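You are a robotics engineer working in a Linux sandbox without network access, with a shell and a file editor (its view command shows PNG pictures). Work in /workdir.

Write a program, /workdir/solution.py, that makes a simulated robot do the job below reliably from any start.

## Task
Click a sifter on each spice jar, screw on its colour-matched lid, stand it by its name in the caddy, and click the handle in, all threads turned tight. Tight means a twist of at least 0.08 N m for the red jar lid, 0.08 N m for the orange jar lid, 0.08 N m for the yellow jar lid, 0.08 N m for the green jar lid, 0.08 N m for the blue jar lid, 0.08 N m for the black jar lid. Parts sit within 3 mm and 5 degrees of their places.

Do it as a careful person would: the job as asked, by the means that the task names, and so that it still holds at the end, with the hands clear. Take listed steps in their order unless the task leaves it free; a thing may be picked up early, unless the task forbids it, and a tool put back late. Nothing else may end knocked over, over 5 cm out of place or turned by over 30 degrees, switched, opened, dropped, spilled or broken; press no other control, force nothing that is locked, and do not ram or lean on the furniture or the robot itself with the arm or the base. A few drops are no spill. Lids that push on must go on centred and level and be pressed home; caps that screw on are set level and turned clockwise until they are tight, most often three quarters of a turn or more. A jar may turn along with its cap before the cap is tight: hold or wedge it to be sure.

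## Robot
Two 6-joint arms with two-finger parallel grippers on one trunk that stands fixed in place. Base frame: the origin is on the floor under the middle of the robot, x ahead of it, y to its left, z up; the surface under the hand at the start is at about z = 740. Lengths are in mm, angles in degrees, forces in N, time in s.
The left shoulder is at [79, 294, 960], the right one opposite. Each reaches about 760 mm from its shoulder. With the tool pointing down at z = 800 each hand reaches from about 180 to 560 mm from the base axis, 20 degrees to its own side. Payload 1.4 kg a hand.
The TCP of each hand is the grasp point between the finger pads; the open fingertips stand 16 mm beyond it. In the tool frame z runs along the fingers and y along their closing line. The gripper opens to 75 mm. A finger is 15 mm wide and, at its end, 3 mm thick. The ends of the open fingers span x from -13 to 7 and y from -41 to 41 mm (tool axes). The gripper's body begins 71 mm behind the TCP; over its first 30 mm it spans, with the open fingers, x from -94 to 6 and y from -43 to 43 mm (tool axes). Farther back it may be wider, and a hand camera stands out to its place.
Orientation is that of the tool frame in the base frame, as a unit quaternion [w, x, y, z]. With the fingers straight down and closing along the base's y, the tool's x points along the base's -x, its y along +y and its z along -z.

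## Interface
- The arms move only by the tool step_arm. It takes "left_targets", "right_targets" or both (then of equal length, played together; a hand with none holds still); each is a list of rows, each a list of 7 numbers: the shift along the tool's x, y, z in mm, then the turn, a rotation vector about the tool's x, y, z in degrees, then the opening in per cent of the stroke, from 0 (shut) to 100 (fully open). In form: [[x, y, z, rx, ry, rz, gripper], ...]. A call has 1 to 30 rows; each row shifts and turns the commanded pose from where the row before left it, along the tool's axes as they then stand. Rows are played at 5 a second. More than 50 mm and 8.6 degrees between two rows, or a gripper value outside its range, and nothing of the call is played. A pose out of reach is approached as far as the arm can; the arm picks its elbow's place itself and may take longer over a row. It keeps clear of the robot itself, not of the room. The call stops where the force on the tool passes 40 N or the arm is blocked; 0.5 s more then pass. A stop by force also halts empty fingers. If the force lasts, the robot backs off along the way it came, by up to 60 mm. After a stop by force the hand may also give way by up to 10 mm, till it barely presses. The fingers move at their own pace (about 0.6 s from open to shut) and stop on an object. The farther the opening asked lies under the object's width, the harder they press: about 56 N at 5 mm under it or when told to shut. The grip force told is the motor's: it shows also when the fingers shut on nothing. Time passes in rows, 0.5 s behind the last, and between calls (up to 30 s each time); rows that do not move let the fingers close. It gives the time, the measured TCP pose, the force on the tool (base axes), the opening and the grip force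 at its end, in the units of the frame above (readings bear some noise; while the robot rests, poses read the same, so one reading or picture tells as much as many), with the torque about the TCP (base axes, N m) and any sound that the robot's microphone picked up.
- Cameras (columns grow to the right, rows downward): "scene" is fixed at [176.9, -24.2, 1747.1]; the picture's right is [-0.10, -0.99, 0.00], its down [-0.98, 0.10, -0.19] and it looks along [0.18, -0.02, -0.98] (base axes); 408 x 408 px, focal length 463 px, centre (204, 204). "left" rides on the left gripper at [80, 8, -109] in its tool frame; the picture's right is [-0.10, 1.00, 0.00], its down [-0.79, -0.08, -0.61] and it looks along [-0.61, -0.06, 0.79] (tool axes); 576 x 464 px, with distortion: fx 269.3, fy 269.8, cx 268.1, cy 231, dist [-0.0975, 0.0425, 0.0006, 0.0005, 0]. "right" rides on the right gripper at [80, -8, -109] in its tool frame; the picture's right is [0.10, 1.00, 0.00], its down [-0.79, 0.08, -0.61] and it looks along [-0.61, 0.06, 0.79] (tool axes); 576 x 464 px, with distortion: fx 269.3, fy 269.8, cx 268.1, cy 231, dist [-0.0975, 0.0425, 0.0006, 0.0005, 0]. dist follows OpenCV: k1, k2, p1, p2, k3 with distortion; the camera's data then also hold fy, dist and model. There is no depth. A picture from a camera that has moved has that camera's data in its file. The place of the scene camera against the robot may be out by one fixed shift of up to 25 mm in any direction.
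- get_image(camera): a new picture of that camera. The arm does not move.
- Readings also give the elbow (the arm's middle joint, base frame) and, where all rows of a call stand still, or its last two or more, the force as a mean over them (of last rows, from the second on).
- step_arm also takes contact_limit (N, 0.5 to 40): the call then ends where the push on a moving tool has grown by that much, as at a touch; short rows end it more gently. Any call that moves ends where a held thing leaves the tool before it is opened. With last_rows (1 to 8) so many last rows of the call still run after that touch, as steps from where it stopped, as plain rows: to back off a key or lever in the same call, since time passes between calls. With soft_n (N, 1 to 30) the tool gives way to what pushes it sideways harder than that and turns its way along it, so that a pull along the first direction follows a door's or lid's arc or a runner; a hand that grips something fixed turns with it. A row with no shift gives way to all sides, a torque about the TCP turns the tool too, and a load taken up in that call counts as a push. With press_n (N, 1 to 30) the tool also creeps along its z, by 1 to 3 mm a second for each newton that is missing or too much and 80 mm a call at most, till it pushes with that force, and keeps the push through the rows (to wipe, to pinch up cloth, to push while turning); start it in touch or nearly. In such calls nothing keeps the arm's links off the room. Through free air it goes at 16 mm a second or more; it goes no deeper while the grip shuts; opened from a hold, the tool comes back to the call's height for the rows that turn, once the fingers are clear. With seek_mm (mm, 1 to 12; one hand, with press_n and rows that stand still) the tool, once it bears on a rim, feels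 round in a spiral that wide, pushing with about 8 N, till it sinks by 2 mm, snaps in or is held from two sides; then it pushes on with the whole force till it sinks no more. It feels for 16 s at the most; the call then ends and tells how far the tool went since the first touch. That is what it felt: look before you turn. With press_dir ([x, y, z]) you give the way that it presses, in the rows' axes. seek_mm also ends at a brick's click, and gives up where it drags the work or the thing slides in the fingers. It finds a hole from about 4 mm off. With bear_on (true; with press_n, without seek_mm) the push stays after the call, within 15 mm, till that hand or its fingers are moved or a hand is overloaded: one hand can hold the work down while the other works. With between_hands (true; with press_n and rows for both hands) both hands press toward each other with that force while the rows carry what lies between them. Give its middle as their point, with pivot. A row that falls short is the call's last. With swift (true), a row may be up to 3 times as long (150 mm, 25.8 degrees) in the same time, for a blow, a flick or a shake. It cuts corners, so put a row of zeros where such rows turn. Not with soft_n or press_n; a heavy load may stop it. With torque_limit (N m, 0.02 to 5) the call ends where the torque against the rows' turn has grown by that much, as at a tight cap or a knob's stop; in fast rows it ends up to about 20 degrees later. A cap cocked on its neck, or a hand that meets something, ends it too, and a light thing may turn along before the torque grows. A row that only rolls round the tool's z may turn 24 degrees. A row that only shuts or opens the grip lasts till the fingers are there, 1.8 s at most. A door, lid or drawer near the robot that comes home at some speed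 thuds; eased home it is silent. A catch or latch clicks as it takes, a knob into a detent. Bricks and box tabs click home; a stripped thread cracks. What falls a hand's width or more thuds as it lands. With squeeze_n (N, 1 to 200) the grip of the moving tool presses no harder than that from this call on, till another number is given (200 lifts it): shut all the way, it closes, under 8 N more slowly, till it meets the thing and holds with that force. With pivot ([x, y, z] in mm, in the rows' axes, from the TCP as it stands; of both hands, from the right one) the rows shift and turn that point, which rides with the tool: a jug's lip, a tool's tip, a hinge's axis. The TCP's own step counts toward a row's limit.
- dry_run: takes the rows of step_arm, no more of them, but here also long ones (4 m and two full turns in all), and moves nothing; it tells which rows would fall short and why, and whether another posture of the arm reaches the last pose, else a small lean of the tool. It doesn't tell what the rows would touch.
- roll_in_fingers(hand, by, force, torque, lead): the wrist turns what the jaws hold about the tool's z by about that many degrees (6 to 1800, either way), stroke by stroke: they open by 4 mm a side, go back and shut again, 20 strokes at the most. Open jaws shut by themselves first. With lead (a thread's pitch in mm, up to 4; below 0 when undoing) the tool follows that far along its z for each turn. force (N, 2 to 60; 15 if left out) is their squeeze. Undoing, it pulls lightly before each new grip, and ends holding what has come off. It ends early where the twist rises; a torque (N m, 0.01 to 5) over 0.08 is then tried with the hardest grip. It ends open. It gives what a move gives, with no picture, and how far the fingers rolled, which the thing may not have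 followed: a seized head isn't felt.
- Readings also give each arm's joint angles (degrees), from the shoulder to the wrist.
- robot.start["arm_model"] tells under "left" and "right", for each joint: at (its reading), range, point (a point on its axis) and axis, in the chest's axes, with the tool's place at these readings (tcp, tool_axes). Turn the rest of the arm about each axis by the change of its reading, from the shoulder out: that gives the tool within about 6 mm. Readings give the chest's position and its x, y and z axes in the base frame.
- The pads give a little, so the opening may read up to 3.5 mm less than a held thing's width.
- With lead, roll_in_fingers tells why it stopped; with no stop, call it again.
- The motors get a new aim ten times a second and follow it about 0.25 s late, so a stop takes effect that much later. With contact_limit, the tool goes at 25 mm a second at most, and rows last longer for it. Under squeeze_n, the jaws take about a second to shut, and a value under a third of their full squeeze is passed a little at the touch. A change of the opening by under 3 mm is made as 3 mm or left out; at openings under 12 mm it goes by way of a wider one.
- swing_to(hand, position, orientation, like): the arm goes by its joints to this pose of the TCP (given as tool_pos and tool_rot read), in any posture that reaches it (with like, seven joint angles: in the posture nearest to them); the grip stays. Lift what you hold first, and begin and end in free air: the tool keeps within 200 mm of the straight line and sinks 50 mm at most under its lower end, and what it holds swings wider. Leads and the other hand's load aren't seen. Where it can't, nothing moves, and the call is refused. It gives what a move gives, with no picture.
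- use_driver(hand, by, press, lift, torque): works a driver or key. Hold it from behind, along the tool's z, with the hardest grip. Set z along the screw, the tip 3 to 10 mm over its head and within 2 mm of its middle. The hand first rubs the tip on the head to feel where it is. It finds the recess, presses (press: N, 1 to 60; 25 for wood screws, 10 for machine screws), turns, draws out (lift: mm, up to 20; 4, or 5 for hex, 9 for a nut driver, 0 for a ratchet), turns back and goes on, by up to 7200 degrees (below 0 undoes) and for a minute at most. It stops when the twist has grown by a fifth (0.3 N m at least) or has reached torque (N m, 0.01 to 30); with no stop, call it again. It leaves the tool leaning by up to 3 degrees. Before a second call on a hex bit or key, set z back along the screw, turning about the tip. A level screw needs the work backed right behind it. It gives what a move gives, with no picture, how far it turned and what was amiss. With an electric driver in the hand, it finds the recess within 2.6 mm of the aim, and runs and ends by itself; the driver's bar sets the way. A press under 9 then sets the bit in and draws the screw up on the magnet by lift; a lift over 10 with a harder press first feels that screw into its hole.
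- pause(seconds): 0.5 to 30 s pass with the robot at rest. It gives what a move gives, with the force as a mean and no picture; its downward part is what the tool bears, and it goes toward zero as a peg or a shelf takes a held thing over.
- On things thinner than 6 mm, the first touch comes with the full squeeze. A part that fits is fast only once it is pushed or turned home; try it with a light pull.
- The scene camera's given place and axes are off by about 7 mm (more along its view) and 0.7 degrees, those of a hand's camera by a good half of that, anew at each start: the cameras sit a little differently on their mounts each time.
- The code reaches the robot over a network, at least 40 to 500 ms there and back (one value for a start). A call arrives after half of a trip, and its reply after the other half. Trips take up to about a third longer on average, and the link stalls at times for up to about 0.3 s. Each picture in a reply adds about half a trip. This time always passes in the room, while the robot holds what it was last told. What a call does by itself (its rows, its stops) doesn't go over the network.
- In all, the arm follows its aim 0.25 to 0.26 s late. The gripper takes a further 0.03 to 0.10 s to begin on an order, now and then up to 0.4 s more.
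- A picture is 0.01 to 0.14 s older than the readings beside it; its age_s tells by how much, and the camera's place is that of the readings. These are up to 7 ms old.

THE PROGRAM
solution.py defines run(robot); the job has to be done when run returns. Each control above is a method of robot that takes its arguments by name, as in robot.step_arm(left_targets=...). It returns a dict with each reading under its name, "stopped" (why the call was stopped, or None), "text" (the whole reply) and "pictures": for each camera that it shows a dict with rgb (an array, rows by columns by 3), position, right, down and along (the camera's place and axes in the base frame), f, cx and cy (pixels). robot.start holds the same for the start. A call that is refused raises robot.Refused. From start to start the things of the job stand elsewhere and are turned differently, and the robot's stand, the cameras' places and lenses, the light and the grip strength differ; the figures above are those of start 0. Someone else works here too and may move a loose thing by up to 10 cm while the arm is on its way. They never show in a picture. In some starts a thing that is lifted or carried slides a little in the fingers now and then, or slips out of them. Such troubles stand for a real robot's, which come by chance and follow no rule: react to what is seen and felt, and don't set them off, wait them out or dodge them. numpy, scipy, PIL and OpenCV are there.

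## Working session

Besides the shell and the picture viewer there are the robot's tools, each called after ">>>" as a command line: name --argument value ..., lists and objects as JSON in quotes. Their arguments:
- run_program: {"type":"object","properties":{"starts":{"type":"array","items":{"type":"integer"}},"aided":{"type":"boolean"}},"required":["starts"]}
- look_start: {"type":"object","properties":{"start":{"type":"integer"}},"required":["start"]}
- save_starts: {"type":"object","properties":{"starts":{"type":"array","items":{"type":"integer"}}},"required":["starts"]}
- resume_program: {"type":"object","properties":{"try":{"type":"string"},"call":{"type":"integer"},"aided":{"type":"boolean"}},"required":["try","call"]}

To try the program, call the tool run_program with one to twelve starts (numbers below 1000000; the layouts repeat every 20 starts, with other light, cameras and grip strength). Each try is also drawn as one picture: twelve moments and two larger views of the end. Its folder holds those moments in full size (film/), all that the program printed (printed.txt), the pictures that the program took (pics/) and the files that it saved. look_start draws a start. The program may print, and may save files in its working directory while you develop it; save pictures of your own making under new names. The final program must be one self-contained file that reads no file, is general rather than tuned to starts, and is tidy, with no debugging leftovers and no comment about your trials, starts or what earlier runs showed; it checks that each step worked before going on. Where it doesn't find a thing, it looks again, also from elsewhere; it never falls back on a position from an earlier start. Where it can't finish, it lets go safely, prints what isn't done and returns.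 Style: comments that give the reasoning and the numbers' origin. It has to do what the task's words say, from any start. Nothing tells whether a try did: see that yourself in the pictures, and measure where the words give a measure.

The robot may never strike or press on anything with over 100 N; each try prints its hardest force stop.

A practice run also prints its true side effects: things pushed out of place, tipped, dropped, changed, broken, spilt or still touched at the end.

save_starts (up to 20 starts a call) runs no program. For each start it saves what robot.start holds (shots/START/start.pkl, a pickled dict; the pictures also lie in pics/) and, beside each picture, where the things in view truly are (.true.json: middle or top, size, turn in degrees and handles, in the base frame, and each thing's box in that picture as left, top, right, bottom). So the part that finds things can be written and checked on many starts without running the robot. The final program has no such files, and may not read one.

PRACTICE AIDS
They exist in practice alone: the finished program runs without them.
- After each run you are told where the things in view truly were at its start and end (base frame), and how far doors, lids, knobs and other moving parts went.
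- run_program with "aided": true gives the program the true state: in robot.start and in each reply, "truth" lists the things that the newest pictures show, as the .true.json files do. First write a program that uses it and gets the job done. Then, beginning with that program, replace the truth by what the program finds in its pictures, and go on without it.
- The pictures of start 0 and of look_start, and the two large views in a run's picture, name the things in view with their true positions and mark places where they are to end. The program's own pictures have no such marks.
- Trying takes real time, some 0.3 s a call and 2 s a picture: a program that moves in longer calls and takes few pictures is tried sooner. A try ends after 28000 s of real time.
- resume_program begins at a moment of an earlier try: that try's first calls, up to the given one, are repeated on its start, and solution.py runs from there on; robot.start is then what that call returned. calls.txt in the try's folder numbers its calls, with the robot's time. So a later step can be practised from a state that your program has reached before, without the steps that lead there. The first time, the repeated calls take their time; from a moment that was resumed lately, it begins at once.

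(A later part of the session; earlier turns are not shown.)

```bash
cd /workdir; cat src/e_find.py src/f_room.py
```

```text
# --------------------------------------------------------------------------
# Finding: colour patterns, looked for all over the table
# --------------------------------------------------------------------------

CELL = 3.0
GRID = np.stack(np.meshgrid(np.arange(120, 900, CELL), np.arange(-660, 540, CELL), indexing="ij"), -1)

# A tint is log red/green, log blue/green and log brightness, each less that of the table,
# which takes out the light's and the camera's cast.
TINTS = {
    "table": (0, 0, 0), "white": (-0.14, 0.18, 0.6), "glass": (-0.15, 0.17, 0.2),
    "wood": (0.17, -0.13, -0.36), "well": (0.12, -0.04, -0.75),
    "red lid": (0.93, 0.14, -0.4), "orange lid": (0.51, -0.72, -0.18), "yellow lid": (0.04, -0.85, 0.06),
    "green lid": (-0.75, -0.36, -0.37), "blue lid": (-0.65, 0.79, -0.3), "black lid": (-0.17, 0.23, -0.72),
    "red spice": (0.5, 0.09, -0.58), "orange spice": (0.45, -0.02, -0.38), "yellow spice": (0.11, -0.44, -0.26),
    "green spice": (-0.17, -0.1, -0.47), "blue spice": (-0.08, 0.04, 0.16), "black spice": (-0.08, 0.14, -0.56),
    "red label": (0.35, 0.08, -0.1), "orange label": (0.24, -0.1, 0.1), "yellow label": (0.04, -0.5, 0.07),
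    "green label": (-0.22, -0.05, 0.0), "blue label": (-0.14, 0.43, 0.0), "black label": (-0.06, 0.12, -0.2)}

# The first two values of the tint of a jar's label or a lid's side, which don't catch the glare.
HUES = {"red": (0.76, 0.03), "orange": (0.49, -0.58), "yellow": (0.1, -0.9),
        "green": (-0.53, -0.33), "blue": (-0.34, 0.6), "black": (-0.06, 0.1)}


def ring(radius, count, centre=(0, 0)):
    return arc(radius, 0, count, centre=centre)[0][:, :2]


def pattern(thing, filled):
    """What a thing looks like from above: tint, height, points and weight. A weight below zero
    marks where that tint must end. A perfect match scores 1. filled: the caddy's wells with jars."""
    def disc(tint, z, radius):
        return [(tint, z, np.vstack([ring(radius - 4, 12), ring(radius / 4, 4)]), 1),
                (tint, z, ring(radius + 5, 16), -1)]

    if thing.kind == "sifter" or thing.top == "sifter":
        return disc("white", height_of(thing), SIFTER_R)
    if thing.kind == "lid" or thing.top == "lid":
        return disc(thing.colour + " lid", height_of(thing), LID_R)
    if thing.kind == "jar":
        return [("glass", JAR_H, ring(16, 16), 0.5), ("glass", JAR_H, ring(7, 8), -0.2),
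                (thing.colour + " spice", JAR_H, ring(7, 8), 0.5),
                (thing.colour + " spice", JAR_H, ring(16, 16), -0.2), ("table", JAR_H, ring(16, 16), -0.5)]
    if thing.kind == "caddy":
        z = CADDY_SIZE[2]
        between = [(x, y) for x in (-96, -33, 33, 96) for y in (-56, -16, 16, 56)]
        parts = [("wood", z, np.array(between + [(-66, 0), (0, 0), (66, 0)]), 0.3)]
        for colour, (x, y) in WELLS.items():
            label = np.array([(x + dx, np.sign(y) * LABEL_Y) for dx in (-18, 0, 18)])
            if colour in filled:
                parts += [(colour + " lid", WELL_FLOOR + CAPPED_H, ring(17, 6, (x, y)), 0.7 / 6)]
            else:
                parts += [("well", z, ring(13, 3, (x, y)), 0.3 / 6), (colour + " label", z, label, 0.4 / 6)]
        return parts
    z = STAND_SIZE[2]
    return [("wood", z, np.array([(x, y) for x in (-42, -20, 0, 20, 42) for y in (-19, 19)]), 0.7),
            ("wood", z, rectangle(STAND_SIZE + 16, z, count=4)[0][:, :2], -0.7),
            ("wood", STAND_FLOOR + GRIP_Z, np.array([(-14, 0), (0, 0), (14, 0)]), 0.3)]


class Chart:
    """A view laid out on level planes over the table."""

    def __init__(self, view):
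        self.view, self.planes, self.likenesses = view, {}, {}
        colours, shown = self.plane(0.0)
        middle = shown & (np.abs(GRID - [450, -80]) < [220, 320]).all(-1)
        self.table = np.median(colours[middle], 0) if middle.sum() > 500 else None

    def plane(self, z):
        if z not in self.planes:
            points = np.dstack([GRID, np.full(GRID.shape[:2], TABLE + z)])
            pixels = self.view.project(points)
            image = cv2.GaussianBlur(self.view.smooth, (0, 0), 0.01 + 1.2 * self.view.dist.any())
            self.planes[z] = self.view.sample(pixels, image), self.view.shows(pixels) & self.view.faces(points)
        return self.planes[z]

    def tints(self, colours):
        logs = np.log((colours + 12) / (self.table + 12))      # 12 grey levels calm the dark's grain
        return np.stack([logs[..., 0] - logs[..., 1], logs[..., 2] - logs[..., 1], logs.mean(-1)], -1)

    def colour(self, tint):
        red, blue, bright = TINTS[tint]
        return (self.table + 12) * np.exp(np.array([red, 0, blue]) + bright - (red + blue) / 3) - 12

    def likeness(self, tint, z, sheen=0.0):
        """0 to 1 for each cell. Hues hold to 0.06; strong colours also vary in strength."""
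        if (tint, z, sheen) not in self.likenesses:
            colours, shown = self.plane(z)
            # Light adds up before the picture's gamma of about 2.
            expected = np.sqrt(self.colour(tint) ** 2 + sheen * self.colour("white") ** 2)
            distances = []
            for wanted in self.tints(np.array([expected, np.minimum(expected, 252)])):      # it may burn out
                off, strength = self.tints(colours) - wanted, np.hypot(*wanted[:2])
                along = off[..., :2] @ wanted[:2] / (strength + 1e-9)
                across = (off[..., :2] ** 2).sum(-1) - along ** 2
                distances.append(across / (0.06 + 0.1 * strength) ** 2 + (along / (0.05 + 0.3 * strength)) ** 2
                                 + (off[..., 2] / 0.35) ** 2)
            self.likenesses[tint, z, sheen] = (np.exp(-np.minimum(*distances) / 2) * shown).astype(np.float32)
        return self.likenesses[tint, z, sheen]

    def scores(self, thing, floor, filled):
        """For each cell, how well the thing would fit there, floor mm over the table, and at which turn."""
        best, turn = np.full(GRID.shape[:2], -1.0, np.float32), np.zeros(GRID.shape[:2])
        rim, (rows, columns) = 45, best.shape
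        # A lid's glossy top may mirror a lamp, which washes its colour out.
        sheens = (0.0, 0.06, 0.18, 0.4) if "lid" in (thing.kind, thing.top) else (0.0,)
        yaws = range(0, {"caddy": 360, "stand": 180}.get(thing.kind, 1), 4)
        for sheen, yaw in itertools.product(sheens, yaws):
            score = np.full_like(best, -0.4 * sheen)
            for tint, z, points, weight in pattern(thing, filled):
                image = np.pad(self.likeness(tint, floor + z, sheen), rim)
                cells = np.rint(points @ rot([0, 0, yaw])[:2, :2].T / CELL).astype(int) + rim
                score += weight / len(cells) * sum(image[i:i + rows, j:j + columns] for i, j in cells)
            turn[score > best] = yaw
            best = np.maximum(best, score)
        # A picture of it on the instruction card has no table round it.
        around = ndimage.uniform_filter(self.likeness("table", 0.0), 101 if floor or thing.kind == "caddy" else 41)
        return best * np.clip(around / 0.15, 0, 1), turn

    def colour_of(self, thing, others):
        """The colour of a jar's label or a lid's side, or None if too little of it shows."""
        view, pose = self.view, thing.pose()
        eye = carry(inverse(pose), view.eye)
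        heights = np.linspace(32, 48, 5) if thing.kind == "jar" else np.linspace(4, 19, 5)
        points = carry(pose, np.vstack([arc(22.5, z, 9, np.arctan2(eye[1], eye[0]), 0.7)[0] for z in heights]))
        pixels = view.project(points)
        shown = view.shows(pixels) & view.faces(points)
        shown &= ~np.any([hides(other, view.eye, points) for other in others if other is not thing], 0)
        if shown.sum() < 25 or np.hypot(*eye[:2]) < 45:
            return None
        tints = self.tints(view.sample(pixels)[shown])
        hue = np.median(tints[tints[:, 2] <= np.median(tints[:, 2]), :2], 0)      # without the white lettering
        return min(HUES, key=lambda colour: np.linalg.norm(hue - HUES[colour]))


# --------------------------------------------------------------------------
# The room: what stands where, and what the hand would touch
# --------------------------------------------------------------------------

LOOSE_IN_STAND = np.array([0.5, 0.5, 0.5, 2.0, 0.3, 0.7])       # the handle may lean by some degrees in it


def footprint(thing):
    """Half length, half width and corner radius of the space that a thing takes on the table."""
    return {"sifter": (0, 0, SIFTER_R), "lid": (0, 0, LID_R), "jar": (0, 0, LID_R),
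            "caddy": (*CADDY_SIZE[:2] / 2, 0), "stand": (*STAND_SIZE[:2] / 2, 0),
            "handle": (LEG_X - 3, 0, GRIP_R)}[thing.kind]


def gap_to(thing, points):
    """Level distance from points to a thing's footprint."""
    pose, (length, width, radius) = thing.pose(), footprint(thing)
    local = (np.asarray(points)[..., :2] - pose[:2, 3]) @ rot([0, 0, bearing(pose[:3, 0])])[:2, :2]
    return np.linalg.norm(np.maximum(np.abs(local) - [length, width], 0), axis=-1) - radius


def hand_points(width):
    """Points on the hand's hull in the tool frame: fingers, rails, motor, camera and wrist."""
    points = []
    for z, front, thick in ((16, -5, 3), (10, -11, 4.2), (4, -17.5, 5.3), (-3, -24, 6.5), (-11, -30.5, 8),
                            (-20, -40, 12), (-30, -50, 16.5), (-41, -68, 21), (-53, -90, 24.5)):
        points += itertools.product(np.linspace(front, 5.5, 2 - int(front / 14)),
                                    (-width / 2 - thick, width / 2 + thick), [z])
    points += itertools.product(np.linspace(-94, 8, 5), np.linspace(-62, 62, 6), (-60, -90))
    points += itertools.product((74, 102), (-22, 0, 22), (-104, -132))
    points += itertools.product((25, 50), (-12, 12), [-108])
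    for z in (-125, -165, -200):
        points += list(arc(36, z, 8, centre=(-44, 0))[0])
    return np.array(points, float)


def hull_of(arm):
    """Points on the hand and round the underside of what it holds, in the tool frame."""
    points, held = hand_points(max(arm.width, arm.opening * STROKE / 100)), arm.held
    if held is None:
        return points
    if held.kind == "handle":
        load = np.array([[x, 0, z] for x in (-LEG_X, LEG_X) for z in (0, 40)], float)
    else:
        load = np.vstack([arc(footprint(held)[2], 0, 10)[0], np.zeros(3)])
    return np.vstack([points, carry(held.local(), load)])


class Obstacles:
    """Things as upright blocks with rounded corners, with the table, the robot's plate and its arms' feet."""

    def __init__(self, things, robot_shift):
        blocks = [(*t.at[:2], bearing(t.pose()[:3, 0]), *footprint(t), t.at[2] + height_of(t)) for t in things]
        blocks += [(robot_shift, 0, 0, PLATE_EDGE, 434, 0, PLATE_TOP)]
        blocks += [(robot_shift + 60, 300 * side, 0, 0, 0, 66, 1010) for side in SIDE.values()]
        self.x, self.y, yaw, self.length, self.width, self.radius, self.top = np.array(blocks).T[:, :, None]
        self.cos, self.sin = np.cos(np.radians(yaw)), np.sin(np.radians(yaw))

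    def distances(self, points):
        x, y = points[:, 0] - self.x, points[:, 1] - self.y
        aside = np.hypot(np.maximum(np.abs(self.cos * x + self.sin * y) - self.length, 0),
                         np.maximum(np.abs(self.cos * y - self.sin * x) - self.width, 0)) - self.radius
        above = points[:, 2] - self.top
        return np.where((aside > 0) & (above > 0), np.hypot(aside, above), np.maximum(aside, above)).min(0)

    def clearance(self, pose, hull):
        """mm to spare, beyond what the hand may stray: 2 mm at the TCP and 3 degrees about it."""
        points, lever = carry(pose, hull), np.linalg.norm(hull, axis=1)
        off_table = (points[:, 2] - TABLE - 4)[np.hypot(hull[:, 0], hull[:, 2] - 8) > 22]     # the pads may skim it
        return min((self.distances(points) - 2 - 0.05 * lever).min(), off_table.min())


class Room:
    def __init__(self, robot):
        self.robot = robot
        belief = self.belief = Belief()
        self.arms = [Arm(robot, hand, belief) for hand in SIDE]
        self.scene_pose = given_pose(robot.start["pictures"]["scene"])
        self.scene_error = belief.add([12, 12, 20, 0.6, 0.6, 0.6])
        self.caddy, self.stand, self.handle = (Thing(belief, kind) for kind in ("caddy", "stand", "handle"))
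        self.jars = [Thing(belief, "jar", colour) for colour in WELLS]
        self.lids = [Thing(belief, "lid", colour) for colour in WELLS]
        self.sifters = [Thing(belief, "sifter") for _ in WELLS]
        self.handle.put(frame(UP * STAND_FLOOR), LOOSE_IN_STAND, self.stand)
        self.all_lids = list(self.lids)     # self.lids and self.sifters hold those not yet on a jar
        self.attempt = None     # what a hand is about to do
        self.failed = []        # the attempts in which something went wrong
        self.missed = set()     # things not seen where they were believed to be
        self.bare = np.zeros(GRID.shape[:2], bool)      # table that is known to be table

    @property
    def things(self):
        return [self.caddy, self.stand, self.handle, *self.jars, *self.lids, *self.sifters]

    @property
    def known(self):
        return [t for t in self.things if t.rough is not None and getattr(t.holder, "rough", 0) is not None]

    def lid_of(self, jar):
        return next(lid for lid in self.all_lids if lid.colour == jar.colour)

    def well(self, jar, height=WELL_FLOOR):
        return carry(self.caddy.pose(), [*WELLS[jar.colour], height])

    def obstacles(self, *but):
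        return Obstacles([t for t in self.known if t not in but and not isinstance(t.holder, Arm)],
                         max(self.belief.mean[arm.foot[0]] for arm in self.arms))

    def scene_camera(self, values):
        return nudged(self.scene_pose, values[self.scene_error])

    def look(self, arm):
        picture = self.robot.get_image(camera=arm.hand)["pictures"][arm.hand]
        arm.note_picture(picture)
        view = View(picture, arm.camera())
        if arm.finger_sightings < 2 and not arm.held:
            self.sight_fingers(arm, view)
        hide_hand(view, arm)
        survey = self.study(Survey(self.belief, view, arm.camera, np.r_[arm.index, arm.mount], self.known))
        chart = Chart(view)
        for thing in self.jars + self.lids if chart.table is not None else ():
            if thing.holder is None and thing in survey.things and survey.sees(thing):
                thing.votes[chart.colour_of(thing, survey.things)] += 1
        return survey

    def sort_colours(self):
        """From above, paprika and cayenne look much alike: go by what the close pictures have shown."""
        for group in [jar for jar in self.jars if jar.top != "lid"], self.lids:
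            def merit(colours):
                return sum(t.votes[colour] + (t.colour == colour) / 2 for t, colour in zip(group, colours))

            for thing, colour in zip(group, max(itertools.permutations([t.colour for t in group]), key=merit)):
                thing.colour = colour

    def sight_fingers(self, arm, view):
        """The fingers show how the camera sits on the hand, if what is behind them is bright."""
        before = self.belief.mean.copy(), self.belief.cov.copy()
        survey = Survey(self.belief, view, arm.camera, np.r_[arm.index, arm.mount], [arm.fingers]).run()
        if survey.support.get(arm.fingers, 0) >= 0.85:
            arm.finger_sightings += 1
        else:
            self.belief.mean, self.belief.cov = before
        view.pose = arm.camera()

    def look_from_above(self):
        picture = self.robot.get_image(camera="scene")["pictures"]["scene"]
        view = View(picture, self.scene_camera(self.belief.mean))
        return self.study(Survey(self.belief, view, self.scene_camera, self.scene_error, self.known))

    def map_table(self, view):
        """Where a thing may be set down: among the parts, or on wood 45 mm from all else."""
        points = np.c_[GRID.reshape(-1, 2), np.full(GRID.size // 2, TABLE)]
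        wood = ndimage.uniform_filter(Chart(view).likeness("table", 0.0), 3) > 0.35
        taken = np.any([hides(t, view.eye, points) for t in self.known], 0).reshape(wood.shape)
        among = np.zeros(wood.shape, np.uint8)
        cells = np.array([(t.at[:2] - GRID[0, 0])[::-1] / CELL for t in self.known], np.int32)
        cv2.fillConvexPoly(among, cv2.convexHull(cells), 1)
        inner = ndimage.distance_transform_edt(wood | ndimage.binary_dilation(taken | (among > 0), iterations=3))
        regions = ndimage.label((inner * CELL > 45) | (among > 0))[0]
        self.bare = regions == regions[among > 0][0]

    def study(self, survey):
        """Measure what is known; then look for what is unknown or no longer in its place."""
        survey.run()
        for thing in self.known:
            if thing.holder is None and survey.visible.get(thing, 0) > 0.25 and not survey.sees(thing):
                self.confirm(survey, thing, thing.pose(), 0.6)      # it may only have been nudged
        self.missed = {t for t in self.known if not survey.sees(t)
                       and (t in self.missed or t.holder is None and survey.misses(t))}
        wanted = [t for t in self.things if t is not self.handle and (t.rough is None or t in self.missed)]
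        if wanted:
            self.find(survey, wanted)
            survey.things = self.known
        return survey

    def floors(self, thing):
        """The heights over the table at which a thing may stand, and where: a dropped jar may also be on the caddy."""
        if thing.fast and self.caddy in self.known:
            in_well = np.min([distances(GRID, self.well(jar)) for jar in self.jars], 0) < 7
            on_top = (gap_to(self.caddy, GRID) <= 0) & ~in_well
            return {0.0: gap_to(self.caddy, GRID) > 15, WELL_FLOOR: in_well, CADDY_SIZE[2]: on_top}
        return {0.0: True}

    def find(self, survey, wanted):
        chart = Chart(survey.view)
        if chart.table is None:
            return
        filled = [jar.colour for jar in self.jars if jar.holder is self.caddy]
        scores = {}
        for thing in wanted:
            for floor, where in self.floors(thing).items():
                score, turn = chart.scores(thing, floor, filled)
                scores[thing, floor] = score * where, turn
        for _ in range(len(wanted) + 8):
            placed = [t for t in self.known if t not in wanted and t.holder is None]
            free = np.min([gap_to(t, GRID) for t in placed] + [np.full(GRID.shape[:2], 99)], 0)
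            options = []
            for (thing, floor), (score, turn) in scores.items():
                # A thing is moved by 10 cm at most, and like things are laid out together.
                near = [thing] if thing.rough is not None else [t for t in placed if t.kind == thing.kind]
                stray = np.min([gap_to(t, GRID) for t in near], 0) if near else 0
                merit = score - np.maximum(stray - 130, 0) / 1500
                merit *= (floor > 0) | (free > sum(footprint(thing)[1:]) - 8)
                cell = np.unravel_index(merit.argmax(), merit.shape)
                if thing in wanted and merit[cell] > 0.4:
                    # The caddy goes first, as parts of it look like the stand, and the black lid last.
                    rank = {"caddy": 1, "black lid": -1}.get(str(thing), 0)
                    options.append((rank + merit[cell], thing, floor, cell, turn[cell]))
            if not options:
                return
            _, thing, floor, cell, yaw = max(options, key=lambda option: option[0])
            # The caddy's colours can't be mistaken; wood on wood and glass have faint edges.
            least = {"caddy": 0.3, "stand": 0.5, "jar": 0.58}.get(thing.kind, 0.66)
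            if self.confirm(survey, thing, frame([*GRID[cell], TABLE + floor], [0, 0, yaw]), least):
                wanted.remove(thing)
                thing.votes.clear()
            else:
                scores[thing, floor][0][distances(GRID, GRID[cell]) < 20] = 0

    def confirm(self, survey, thing, pose, least):
        """Accept that a thing stands at about this pose if at least this share of its outline fits there."""
        belief, camera = self.belief, survey.view.pose
        before = thing.rough, thing.holder, belief.mean.copy(), belief.cov.copy()
        thing.put(pose, Thing.ON_TABLE * 3)
        check = Survey(belief, survey.view, lambda values: camera, [], self.known).run([thing])
        if check.support.get(thing, 0) < least:
            thing.rough, thing.holder, belief.mean, belief.cov = before
            return False
        survey.support[thing], survey.visible[thing] = check.support[thing], check.visible[thing]
        self.missed.discard(thing)
        top = thing.at + UP * height_of(thing)

        def placed_by(values):
            error = survey.camera_of(values) @ inverse(camera)
            eye, way = carry(error, camera[:3, 3]), error[:3, :3] @ (top - camera[:3, 3])
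            return frame(eye + way * (top[2] - eye[2]) / way[2], [0, 0, rotvec(error[:3, :3])[2]])

        belief.loosen(thing.index, Thing.ON_TABLE * 1.5)
        belief.tie(thing.index, belief.slopes(placed_by, survey.camera_index))
        return True
```

```bash
cd /workdir; cat src/g_plan.py
```

```text
# --------------------------------------------------------------------------
# Planning: which arm holds a thing how, and by which way it goes
# --------------------------------------------------------------------------

BITE = np.array([-1.0, 0.0, 8.0])       # the point of the pads that a thing's axis runs through
PITCHES = (0, 10, 20, 28, 35, 40, 45, 50, -12)      # forward for reach, back to lift the camera over the plate
SLACK = 3.5                             # degrees kept from any joint's limit when planning
SPARE = 15.0                            # the fingers open this much wider than what they take
TURN_OPENING = 62.0
CROSSING = TABLE + CAPPED_H + 25        # hand and load travel over the jars, in case one has been moved
NOWHERE = np.array([5000.0, 0.0, TABLE])

Attempt = collections.namedtuple("Attempt", "kind arm pose")


def width_of(thing):
    return 2 * {"sifter": SIFTER_R, "lid": LID_R, "jar": LID_R, "handle": GRIP_R}[thing.kind]


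def bite_height(thing, pitch):
    if thing.kind == "sifter":
        # As deep as the fingertips' lower corner allows, with 1.4 mm left over the table.
        return 1.4 + 8.1 * np.cos(np.radians(pitch)) + 5.4 * abs(np.sin(np.radians(pitch)))
    if thing.kind == "lid":
        return 13.0 + max(pitch, 0) / 25
    return CAPPED_H - 10 if thing.fast else 48.0       # an open jar by its body, above its weight


def grasp(thing, base, heading, pitch):
    """The tool's pose that holds a round thing whose underside is at base."""
    return pointing(base + UP * bite_height(thing, pitch), heading, pitch) @ frame(-BITE)


def comfort(arm, pose, hull, obstacles, robot_parts=None):
    """How good a pose is to work in, with 35 mm of straight lift from it; None if it won't do.
    For a hard push, give the robot's parts: the controller keeps even the aim clear of them."""
    free = min(arm.slack_at(pose), arm.slack_at(raised(pose, 35)))
    clear = obstacles.clearance(pose, hull) if free >= SLACK else -1
    if clear < 0 or robot_parts and robot_parts.distances(carry(arm.pushing_aim(pose, 30), hull)).min() < 5:
        return None
    return min(free, 14) / 14 + min(clear, 10) / 6 - abs(arm.chain.polar(pose)[3]) / 250


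def headings(arm, base):
    return bearing(base - arm.chain.foot) + np.arange(-110, 111, 10)


class Planner(Room):
    def holds(self, thing, base, grips=None, onto=None):
        """For each grip (arm, pitch) that can hold the thing at base, or press it onto a jar there: its merit
        and best heading. A round thing may be taken at one heading and set down at another, but at one pitch."""
        obstacles, robot_parts = self.obstacles(thing, onto), onto and self.obstacles(*self.things)
        hull, found = hand_points(width_of(thing) + SPARE), {}
        for arm, pitch in itertools.product(self.arms, PITCHES) if grips is None else grips:
            if apart(base, arm.chain.foot) > 540 + 4 * max(pitch, 0):
                continue
            options = []
            for heading in headings(arm, base):
                pose = grasp(thing, base, heading, pitch)
                merit = comfort(arm, pose, hull, obstacles, robot_parts)
                if merit is not None:
                    options.append((merit - abs(pitch) / 90 - self.mishaps(thing, arm, pose), heading))
            if options:
                found[arm, pitch] = max(options)
        return found

    def mishaps(self, thing, arm, pose):
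        """What has gone wrong in a pose speaks against it, and against those within 40 mm and degrees."""
        return sum(0.7 for failed in self.failed if (failed.kind, failed.arm) == (thing.kind, arm)
                   and np.linalg.norm(twist(failed.pose, pose)) < 40)

    def turning_range(self, arm, jar, base):
        """The widest run of headings through which the upright hand can turn a lid on this jar.
        Where this arm's work has failed three times, the jar had better go elsewhere."""
        if sum(failed.arm is arm and apart(failed.pose, base) < 30 for failed in self.failed) >= 3:
            return None
        lid, hull = self.lid_of(jar), hand_points(TURN_OPENING)
        obstacles, robot_parts = self.obstacles(jar), self.obstacles(*self.things)
        best, run = [], []
        for heading in headings(arm, base)[1:-1]:
            pose = grasp(lid, base + UP * (CAPPED_H - LID_H), heading, 0)
            run = run + [heading] if comfort(arm, pose, hull, obstacles, robot_parts) is not None else []
            best = max(best, run, key=len)
        return (best[0], best[-1]) if len(best) > 12 else None

    def spots(self, thing, gap):
        """Free places for a thing, every 12 mm, and how far each is from the nearest other thing."""
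        places = GRID[::4, ::4][self.bare[::4, ::4]]
        gaps = np.min([gap_to(t, places) for t in self.known if t is not thing and t.holder is None], 0)
        gaps -= width_of(thing) / 2
        return np.c_[places, np.full(len(places), TABLE)][gaps > gap], gaps[gaps > gap]

    @contextlib.contextmanager
    def supposing(self, thing, place):
        """Plan as if a thing stood at place."""
        rough, holder = thing.rough, thing.holder
        thing.rough, thing.holder = frame(place - self.belief.mean[thing.index[:3]]), None
        yield
        thing.rough, thing.holder = rough, holder

    def loose(self):
        return [t for t in self.known if t.holder is None and t.kind in ("sifter", "lid", "jar")]

    def ease(self, thing, grips):
        """How well a thing can be taken where it stands; a jar's lid also needs room to be turned."""
        merit = max([-1.5] + [merit for merit, _ in self.holds(thing, thing.at, grips).values()])
        if thing.kind == "jar":
            return merit / 3 + 3 * (thing.fast or self.turnable(thing))
        return merit

    def turnable(self, jar):
        return any(self.turning_range(arm, jar, jar.at) for arm in self.arms)

    def best_spot(self, thing, gap, liking, judge):
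        """The free place that judge rates best and that least hinders the work on its neighbours,
        out of the likeliest hundred that lie apart."""
        unhindered = {}

        def hindrance(place):
            total = 0.0
            for other in self.loose():
                # The hand stands out 115 mm from what it holds.
                if other is not thing and apart(other.at, place) < 115 + 2 * LID_R:
                    if other not in unhindered:
                        with self.supposing(thing, NOWHERE):
                            grips = foremost(self.holds(other, other.at))
                            unhindered[other] = grips, self.ease(other, grips)
                    with self.supposing(thing, place):
                        total += unhindered[other][1] - self.ease(other, unhindered[other][0])
            return total

        places, gaps = self.spots(thing, gap)
        likings = np.minimum(gaps, 50) / 40 + liking(places)
        tried, found, harmless = [], [], 0
        for i in np.argsort(-likings):
            if harmless == 5 or len(tried) == 100:
                break
            if all(apart(places[i], other) > 25 for other in tried):
                tried.append(places[i])
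                merit = judge(places[i])
                if merit is not None:
                    harm = hindrance(places[i])
                    found.append((merit + likings[i] - 2 * harm, i))
                    harmless += harm < 0.7
        return places[max(found)[1]] if found else None

    def halfway(self, thing, here, there):
        """A place to which a thing can be taken with a grip of here, to go on with one of there."""
        def judge(place):
            middle = self.holds(thing, place, dict.fromkeys(foremost(here) + foremost(there)))
            legs = shared(here, middle), shared(middle, there)
            return None if None in legs else legs[0][0] + legs[1][0]

        def liking(places):
            beyond = [np.min([np.maximum(distances(places, arm.chain.foot) - 400 - 4 * pitch, 0)
                              for arm, pitch in foremost(grips)], 0) for grips in (here, there)]
            return -sum(beyond) / 60 - np.maximum(290 - places[:, 0], 0) / 60 - distances(places, thing.at) / 800

        return self.best_spot(thing, 12, liking, judge) if here and there else None

    def bench(self, jar, here):
        """A place to which a jar can be taken and at which a lid can be turned on it, best by the
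        arm that can also fetch that lid."""
        lid = self.lid_of(jar)
        fetchers = [arm for arm, _ in self.holds(lid, lid.at, [(arm, 0) for arm in self.arms])]
        others = [other for other in self.jars if other is not jar and other in self.known]

        def judge(place):
            ranges = {arm: self.turning_range(arm, jar, place) for arm in self.arms}
            merits = [(span[1] - span[0]) / 100 + (arm in fetchers) for arm, span in ranges.items() if span]
            leg = merits and shared(here, self.holds(jar, place, list(here)))
            return leg[0] + max(merits) if leg else None

        def liking(places):
            beyond = {arm: np.maximum(distances(places, arm.chain.foot) - 410, 0) / 25 for arm in self.arms}
            crowding = sum(np.maximum(95 - distances(places, other.at), 0) for other in others) / 15
            return (np.max([(arm in fetchers) / 2 - beyond[arm] for arm in self.arms], 0) - crowding
                    - np.maximum(265 - places[:, 0], 0) / 25 - distances(places, jar.at) / 500)

        return self.best_spot(jar, 22, liking, judge) if here else None

    def handle_grasps(self, arm):
        """Ways for this arm to take the handle where it is and hold it in the caddy, either way round:
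        merit, the tool's pose in the handle's frame, and the handle's in the caddy's. The bar is round,
        so the fingers may come from any side as long as they close across it."""
        handle, found = self.handle, []
        hull, obstacles, source = hand_points(width_of(handle) + 2 * SPARE), self.obstacles(handle), handle.pose()
        seats = [frame(UP * HANDLE_FLOOR, [0, 0, turn]) for turn in (0, 180)]
        if handle.holder is self.caddy:
            seats = [handle.rough]
        for azimuth, tilt, sign in itertools.product(range(0, 360, 8), range(0, 61, 6), (1, -1)):
            fingers = level(azimuth, np.sin(np.radians(tilt))) - UP * np.cos(np.radians(tilt))
            across = sign * np.cross([1, 0, 0], fingers) / np.hypot(*fingers[1:])
            grip = frame(UP * GRIP_Z, np.c_[np.cross(across, fingers), across, fingers]) @ frame(-BITE)
            taking = comfort(arm, source @ grip, hull, obstacles)
            for seat in seats if taking is not None else ():
                pose = self.caddy.pose() @ seat @ grip
                setting = comfort(arm, pose, hull, obstacles)
                if setting is None or handle.holder is self.stand and arm.slack_at(raised(pose, CAPPED_H + 15)) < SLACK:
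                    continue
                # The camera should have both legs' ends well in its picture, and the soft wrist
                # should bear little of the push (its lever in m).
                ends = carry(inverse(grip @ arm.camera_mount), [[-LEG_X, 0, 0], [LEG_X, 0, 0]])
                outside = np.maximum(np.abs(ends[:, :2] / ends[:, 2:]) - [0.8, 0.7], 0).max()
                lever = np.abs(arm.chain.torques(arm.chain.solve(pose), UP, self.caddy.at)[3:]).max()
                merit = (taking + setting - tilt / 100 - 4 * outside * (handle.holder is self.stand) - 20 * lever
                         - self.mishaps(handle, arm, source @ grip) - self.mishaps(handle, arm, pose))
                found.append((merit, grip, seat))
        return found

    def viewpoints(self, place):
        """Poses, from three sides, in which a hand's camera has a place in view ahead of the fingers."""
        obstacles = self.obstacles()
        arms = sorted(self.arms, key=lambda arm: apart(place, arm.chain.foot))
        for aside in (0, 60, -60):
            for arm, pitch in itertools.product(arms, (0, 15, 30, 45)):
                heading = bearing(place[:2] - arm.chain.foot[:2]) + aside
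                pose = self.lookout(arm, pointing([*place[:2], TABLE + 40], heading, pitch) @ frame(UP * -150))
                if arm.slack_at(pose) >= SLACK and obstacles.clearance(pose, hull_of(arm)) > 10:
                    yield arm, pose
                    break

    def lookout(self, arm, pose):
        """The pose drawn back along the fingers till all is over the jars' height, and moved out till the
        plate hides nothing below it; the pose itself if that takes under 20 mm or can't be done."""
        hull, obstacles = hull_of(arm), self.obstacles()
        back = max(CROSSING + 5 - carry(pose, hull)[:, 2].min(), 0) / -pose[2, 2]
        view, below = pose @ frame(UP * -back), np.array([pose[0, 3] - 20, pose[1, 3], TABLE])
        while behind_plate((view @ arm.camera_mount)[:3, 3], below) and view[0, 3] < 290:
            view = shifted(view, [10, 0, 0])
        for rise in range(0, 100, 20) if np.linalg.norm(twist(pose, view)) > 20 else ():
            higher = arm.reachable(raised(view, rise))
            if higher is not None and obstacles.clearance(higher, hull) > 7:
                return higher
        return pose

    def route(self, arm, goal):
        """Poses to goal: up, across and down; lower than CROSSING only where the arm can't go so high."""
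        start, hull, obstacles = arm.pose(), hull_of(arm), self.obstacles()
        ends = np.array([arm.chain.polar(start), arm.chain.polar(goal)])

        def leg(first, last):
            way = twist(arm.chain.unpolar(first), arm.chain.unpolar(last))
            rows = max(np.linalg.norm(way[:3]) / (28 if arm.held else 36),
                       np.abs(last - first + [0, 0, 0, last[1] - first[1], 0, 0])[[1, 3, 4, 5]].max() / 6.5)
            return [arm.reachable(arm.chain.unpolar(first + (last - first) * share))
                    for share in eased(rows)] if rows > 0.05 else []

        lowest = CROSSING - min((hull @ pose[2, :3]).min() for pose in (start, goal))
        for height in [*np.arange(lowest, 1070, 20), *np.arange(lowest - 20, TABLE, -20)]:
            tops = ends.copy()
            tops[:, 2] = np.maximum(tops[:, 2], height)
            across = leg(*tops)
            if all(pose is not None and obstacles.clearance(pose, hull) > 7 for pose in across):
                poses = leg(ends[0], tops[0]) + across + leg(tops[1], ends[1])
                if all(pose is not None for pose in poses):
                    return poses
        raise Setback(f"no clear way for the {arm.hand} arm")


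def foremost(grips):
    """The two best grips of each arm."""
    ranked = sorted(grips, key=lambda grip: -grips[grip][0])
    return [grip for hand in SIDE for grip in [g for g in ranked if g[0].hand == hand][:2]]


def shared(here, there):
    """The best grip that serves at both places: merit, arm, pitch and the two headings."""
    options = [(here[grip][0] + there[grip][0], *grip, here[grip][1], there[grip][1])
               for grip in here if grip in there]
    return max(options, key=lambda option: option[0], default=None)
```

```bash
cd /workdir; sed -n 1,290p src/h_job.py
```

```text
# --------------------------------------------------------------------------
# Skills
# --------------------------------------------------------------------------

SQUEEZE = {"sifter": 45, "lid": 56, "jar": 56, "handle": 56}        # N; the pads pass on 0.8 of it as a push
WEIGHT = {"sifter": 0.0, "lid": 0.1, "jar": 1.2, "handle": 0.6}     # N, by how far each pulls the hand down
PULSE = np.array([0.3, 0.55, 0.8, 1, 1, 1, 0.7, 0.4, 0.15, 0])      # a push, row by row
TIGHT = 0.09        # N m over the free running twist; 0.08 are asked for


class Hands(Planner):
    def park(self, arm):
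        """Out to the side, where it is clear of the other arm and of the scene camera's view."""
        if not arm.parked:
            side = SIDE[arm.hand]
            arm.glide(self.route(arm, pointing([200, 480 * side, 1000], 50 * side)))
            arm.parked = True

    def travel(self, arm, goal):
        self.park(next(other for other in self.arms if other is not arm))
        arm.parked = False
        arm.glide(self.route(arm, goal))

    def overview(self):
        for arm in self.arms:
            self.park(arm)
        return self.look_from_above()

    def look_at_load(self, arm):
        """Measure how the held thing lies in the fingers, allowing for more and more of a slide."""
        held = arm.held
        for slide in (1, 3, 8):
            if not arm.still_holds():
                raise Setback(f"the {held} slipped out")
            # Between flat pads a thing can slide and turn in their plane only.
            self.belief.loosen(held.index, slide * np.array([0.7, 0.05, 0.7, 0.05, 0.05, 0.05]))
            held.may_turn([0, 1, 0], BITE, slide * (0.3 if held is self.handle else 1.0))
            if held is self.handle:     # its round bar can also roll between them
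                held.may_turn(held.local()[:3, 0], BITE, slide * 1.0)
            survey = self.look(arm)
            if survey.sees(held):
                break
        return survey

    def expect(self, arm, thing, may_be_hidden=False):
        """Look, and make sure that this thing, and what the hand holds, are where they should be."""
        before = thing.at
        survey = self.look_at_load(arm) if arm.held else self.look(arm)
        if arm.held and not survey.sees(arm.held):
            raise Setback(f"the {arm.held} doesn't lie in the fingers as it should")
        if thing in self.missed or not (may_be_hidden or survey.sees(thing)):
            self.missed.add(thing)
            raise Setback(f"the {thing} isn't to be seen in its place")
        if apart(thing.at, before) > 12:
            raise Setback(f"the {thing} has been moved")

    def approach(self, arm, thing, goal, offset):
        """Stop at offset from the pose that goal gives, with a look before the way down: the thing
        that the hand is going to, or one near it, may have been moved in the meantime."""
        self.attempt = Attempt((arm.held or thing).kind, arm, goal())
        hover = shifted(goal(), offset)
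        lookout = self.lookout(arm, hover)
        self.travel(arm, lookout)
        self.expect(arm, thing)
        self.check_room(arm, thing, goal())
        if lookout is not hover:
            self.travel(arm, shifted(goal(), offset))
            self.expect(arm, thing, may_be_hidden=True)
            self.check_room(arm, thing, goal())

    def check_room(self, arm, thing, pose):
        for other in self.missed:
            if apart(other.at, pose) < 200:
                raise Setback(f"the {other} is gone from its place, and may be in the way")
        if self.obstacles(thing).clearance(pose, hand_points(max(arm.width, arm.opening * STROKE / 100))) < -4:
            raise Setback(f"something is in the way of the {arm.hand} hand")

    def aimed(self, arm, base, heading):
        """The tool's pose, at this heading, that has the held thing upright with its underside at base."""
        local = arm.held.local()
        axis = local[:3, 2]
        pose = pointing([0, 0, 0], heading, np.degrees(np.arctan2(-axis[0], -axis[2])))
        pose = frame(turn=np.degrees(np.cross(pose[:3, :3] @ axis, UP))) @ pose
        return shifted(pose, base - (pose @ local)[:3, 3])

    def clasp(self, arm, thing):
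        """Shut the fingers on a thing and note how it lies between them."""
        arm.grip(0, squeeze_n=SQUEEZE[thing.kind])
        arm.send([], rest=2)
        if abs(arm.width - (width_of(thing) - 1.5)) > 3:      # the pads give by 1.5 mm
            raise Setback(f"the fingers shut to {arm.width:.0f} mm on the {thing}")
        local = inverse(arm.pose()) @ thing.pose()
        # The pads centre it and square it up.
        if thing is self.handle:
            axis, bite = local[:3, 0], UP * GRIP_Z
        else:
            axis, bite = local[:3, 2], UP * bite_height(thing, 0)
        centred = carry(local, bite) * [1, 0, 1]
        local = frame(turn=rot(np.degrees(np.cross(axis, axis * [1, 0, 1]))) @ local[:3, :3])
        thing.put(shifted(local, centred - carry(local, bite)), [0.6, 0.3, 0.6, 0.1, 0.1, 0.1], arm)
        thing.may_turn([0, 1, 0], BITE, 0.4)
        thing.may_turn(local[:3, 0], BITE, 2.0 if thing is self.handle else 0.3)
        arm.take(thing, WEIGHT[thing.kind])

    def close_in(self, arm, thing, goal, offset, opening):
        """Put the open fingers round a thing, in the pose that goal gives."""
        arm.open_to(opening)
        self.approach(arm, thing, goal, offset)
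        arm.slide(goal(), mm=9)
        arm.settle(goal(), BITE, 1.0, tries=2)

    def pick(self, arm, thing, pitch, heading):
        self.close_in(arm, thing, lambda: grasp(thing, thing.at, heading, pitch),
                      UP * (height_of(thing) - bite_height(thing, pitch) + 32), width_of(thing) + SPARE)
        self.clasp(arm, thing)

    def let_go(self, arm, rise=42.0, spare=SPARE):
        """Open and leave: straight up, or back along the fingers from the handle's bar."""
        way, spare = (-arm.pose()[:3, 2], 2 * SPARE) if arm.held is self.handle else (UP, spare)
        arm.take(None, 0.0)
        arm.grip(arm.width + spare)
        away = arm.reachable(shifted(arm.pose(), way * rise))
        if away is not None:
            arm.slide(away, mm=12)

    def set_down(self, arm, place, heading):
        thing = arm.held
        self.approach(arm, thing, lambda: self.aimed(arm, place, heading), UP * 18)
        if any(gap_to(t, place) < width_of(thing) / 2 + 4 for t in self.known if t.holder is None):
            raise Setback(f"the place for setting the {thing} down is taken")
        arm.slide(self.aimed(arm, place - UP * 2, heading), mm=3)
        thing.stand(*thing.at[:2])
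        self.let_go(arm, height_of(thing) - bite_height(thing, 0) + 32)
        self.expect(arm, thing, may_be_hidden=True)

    def shift(self, thing, place, here):
        _, arm, pitch, taking, setting = shared(here, self.holds(thing, place, list(here)))
        self.pick(arm, thing, pitch, taking)
        self.set_down(arm, place, setting)

    def insert(self, arm, goal, seat, mouth, depth):
        """Lower the held thing into or over something. goal gives the tool's pose for a height of
        its underside; it has gone in once it sinks from mouth to depth under a light push."""
        push, within = (4.0, 2.0) if seat.kind == "jar" else (8.0, 3.0)     # N and mm; the rim is 7 mm up or more
        self.approach(arm, seat, lambda: goal(depth), UP * (mouth + 20 - depth))
        arm.heard = ""
        for attempt in range(8):
            point = arm.held.local()[:3, 3]
            arm.slide(goal(mouth + 4), mm=5)
            self.expect(arm, seat, may_be_hidden=True)
            # If it keeps landing on the rim, the picture misleads: feel round it in a widening spiral.
            aside = level(137.5 * attempt, 0.8 * np.sqrt(max(attempt - 1, 0)))
            if arm.settle(shifted(goal(mouth + 3), aside), point, 0.6, tries=4) > 2.5:
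                continue
            arm.steer(shifted(goal(depth), aside), point, mm=1.5)
            if arm.miss(goal(depth), point)[2] < max(mouth - depth - 7, 7):
                arm.bear([goal(depth)] * 2, [push / 2, push], point, rest=1)
                if arm.miss(goal(depth), point)[2] < within + attempt / 5:
                    return
                arm.take(arm.held, WEIGHT[arm.held.kind])
            self.belief.loosen(seat.index, Thing.ON_TABLE * 0.7)        # the touch may have shifted it
        raise Setback(f"the {arm.held} keeps landing on the rim of the {seat}")

    def press_home(self, arm, pose, forces):
        """Push harder and harder until something clicks. Each push rises and falls within one call,
        since the controller takes a hand that stays far short of its aim for blocked."""
        for force in forces:
            if not arm.has_clicked():
                with contextlib.suppress(Setback):
                    arm.bear([pose] * len(PULSE), force * PULSE, arm.held.local()[:3, 3])
        return arm.has_clicked()

    def click_sifter(self, sifter, jar, arm, pitch, taking, setting):
        def goal(height):
            return self.aimed(arm, jar.at + UP * height, setting)

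        self.pick(arm, sifter, pitch, taking)
        self.insert(arm, goal, jar, JAR_H, SIFTER_RESTS)
        if not self.press_home(arm, goal(SIFTED_H - SIFTER_H), (22, 27, 32)):      # it takes about 18 N
            raise Setback(f"the sifter didn't click on the {jar}")
        self.sifters.remove(sifter)
        jar.top = "sifter"
        self.belief.loosen(jar.index, Thing.ON_TABLE)
        self.let_go(arm, 35)
        self.expect(arm, jar)

    def put_lid_on(self, jar, arm, taking, span):
        def goal(height):
            return self.aimed(arm, jar.at + UP * height, span[1])

        self.pick(arm, self.lid_of(jar), 0, taking)
        self.insert(arm, goal, jar, SIFTED_H, LID_RESTS)
        self.lids.remove(arm.held)
        jar.top = "lid"
        self.turn_lid(arm, jar, span)

    def lid_grasp(self, jar, heading):
        return grasp(self.lid_of(jar), jar.at + UP * lid_height(jar.turned), heading, 0)

    def clasp_lid(self, arm, jar):
        self.lid_of(jar).put(frame(jar.at + UP * lid_height(jar.turned)), np.zeros(6))
        self.clasp(arm, self.lid_of(jar))

    def tighten(self, jar, arm, span):
        """Go on with a lid whose turning was broken off."""
        self.close_in(arm, jar, lambda: self.lid_grasp(jar, span[1]), UP * 42, TURN_OPENING)
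        self.clasp_lid(arm, jar)
        self.turn_lid(arm, jar, span)

    def turn_lid(self, arm, jar, span):
        """Turn clockwise, in strokes, until the lid is on its seat and the twist has twice in a row been TIGHT
        over what it is while the lid runs free. The hand bears down on the lid, which holds the jar by its friction
        on the table, with 4 to 7 mN m a newton: at 26 N, the jar turns along only once the lid is tight, and
        before its thread can strip."""
        lid, heading, free, twists = arm.held, span[1], [], []
        self.belief.loosen(jar.index, Thing.ON_TABLE)
        # The controller takes a hand that stays 115 mm short of its aim for blocked.
        hardest = 95 * 30 / np.linalg.norm(twist(arm.pose(), arm.pushing_aim(arm.pose(), 30))[:3])
        while not jar.fast:
            if heading < span[0] + 12:
                self.ease_off(arm, heading)
                self.wind_back(arm, jar, span)
                heading = span[1]
            running = jar.turned < 385      # the twist rises over the last 40 degrees before the seat
            step = min(67 if running else 20, heading - span[0])
            force = 10 if running else min(26 if jar.turned < 560 else 31, hardest)
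            shares = np.linspace(0, 1, int(step / 7) + 3)[1:]
            poses = [self.aimed(arm, jar.at + UP * lid_height(jar.turned + turn), heading - turn)
                     for turn in step * shares]
            arm.bear(poses, np.interp(shares, [0, 0.6], [-arm.lift, force]), lid.local()[:3, 3], rest=2)
            if not arm.still_holds():
                raise Setback(f"the fingers slipped off the {lid}")
            heading, jar.turned = heading - step, jar.turned + step
            (free if running else twists).append(arm.twist)
            if running and apart(lid.at, jar.at) > 7:
                raise Setback(f"the {jar} leans under the hand")
            if not running and apart(lid.at, jar.at) > 4:       # a jar that turns along also wanders
                jar.stand(*lid.at[:2])
            jar.fast = jar.turned > 450 and len(twists) > 1 and min(twists[-2:]) - np.median(free or [0.03]) > TIGHT
            if jar.turned > 720 and not jar.fast:
                print(f"The {lid} is down on its seat, but its twist reads only {max(twists):.2f} N m.")
                jar.fast = True
        self.ease_off(arm, heading)
        jar.stand(*lid.at[:2])
        self.let_go(arm)
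        self.expect(arm, jar)

    def ease_off(self, arm, heading):
        pose = self.aimed(arm, arm.held.at, heading)
        arm.bear([pose] * 4, -arm.lift * np.array([0.65, 0.35, 0.1, 0]), arm.lift_point)

    def wind_back(self, arm, jar, span):
        arm.take(None, 0.0)
        arm.grip(TURN_OPENING)
        start = attitude(arm.pose())[0]
        sweep = (span[1] - start) % 360
        arm.glide([self.lid_grasp(jar, start + sweep * share) for share in eased(sweep / 7)])
        arm.settle(self.lid_grasp(jar, span[1]), BITE, 1.0, tries=2)
        self.clasp_lid(arm, jar)

    def stand_in_well(self, jar, arm, pitch, taking, setting):
        def goal(height):
            return self.aimed(arm, self.well(jar, height), setting)

        self.pick(arm, jar, pitch, taking)
        self.insert(arm, goal, self.caddy, CADDY_SIZE[2], WELL_FLOOR)
        jar.put(frame([*WELLS[jar.colour], WELL_FLOOR]), [0.5, 0.5, 0.5, 1, 1, 0.01], self.caddy)
        self.belief.loosen(self.caddy.index, Thing.ON_TABLE * 0.5)
        self.let_go(arm, spare=11)      # the next jar's lid is 20 mm away
        self.expect(arm, jar)

    def handle_pose(self, holder, seat, height):
        """The tool's pose that has the handle over this seat of its holder, its legs' ends at height."""
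        return holder.pose() @ frame(UP * height, seat[:3, :3]) @ inverse(self.handle.local())

    def fit_handle(self, arm, grip, seat):
        handle, caddy, in_stand = self.handle, self.caddy, self.handle.holder is self.stand
        self.close_in(arm, handle, lambda: handle.pose() @ grip, -45 * (handle.pose() @ grip)[:3, 2],
                      width_of(handle) + 2 * SPARE)
        self.clasp(arm, handle)
        arm.heard = ""
        if in_stand:
            arm.slide(raised(arm.pose(), STAND_SIZE[2] + 12), mm=5)
            self.insert(arm, lambda z: self.handle_pose(caddy, seat, z), caddy, CADDY_SIZE[2], HANDLE_RESTS)
        handle.fast = self.press_home(arm, self.handle_pose(caddy, seat, HANDLE_FLOOR), (20, 26, 32))   # about 15 N
        handle.put(seat, [0.3, 0.3, 3, 0.5, 0.3, 0.3], caddy)
        self.let_go(arm)
        self.expect(arm, handle)
```

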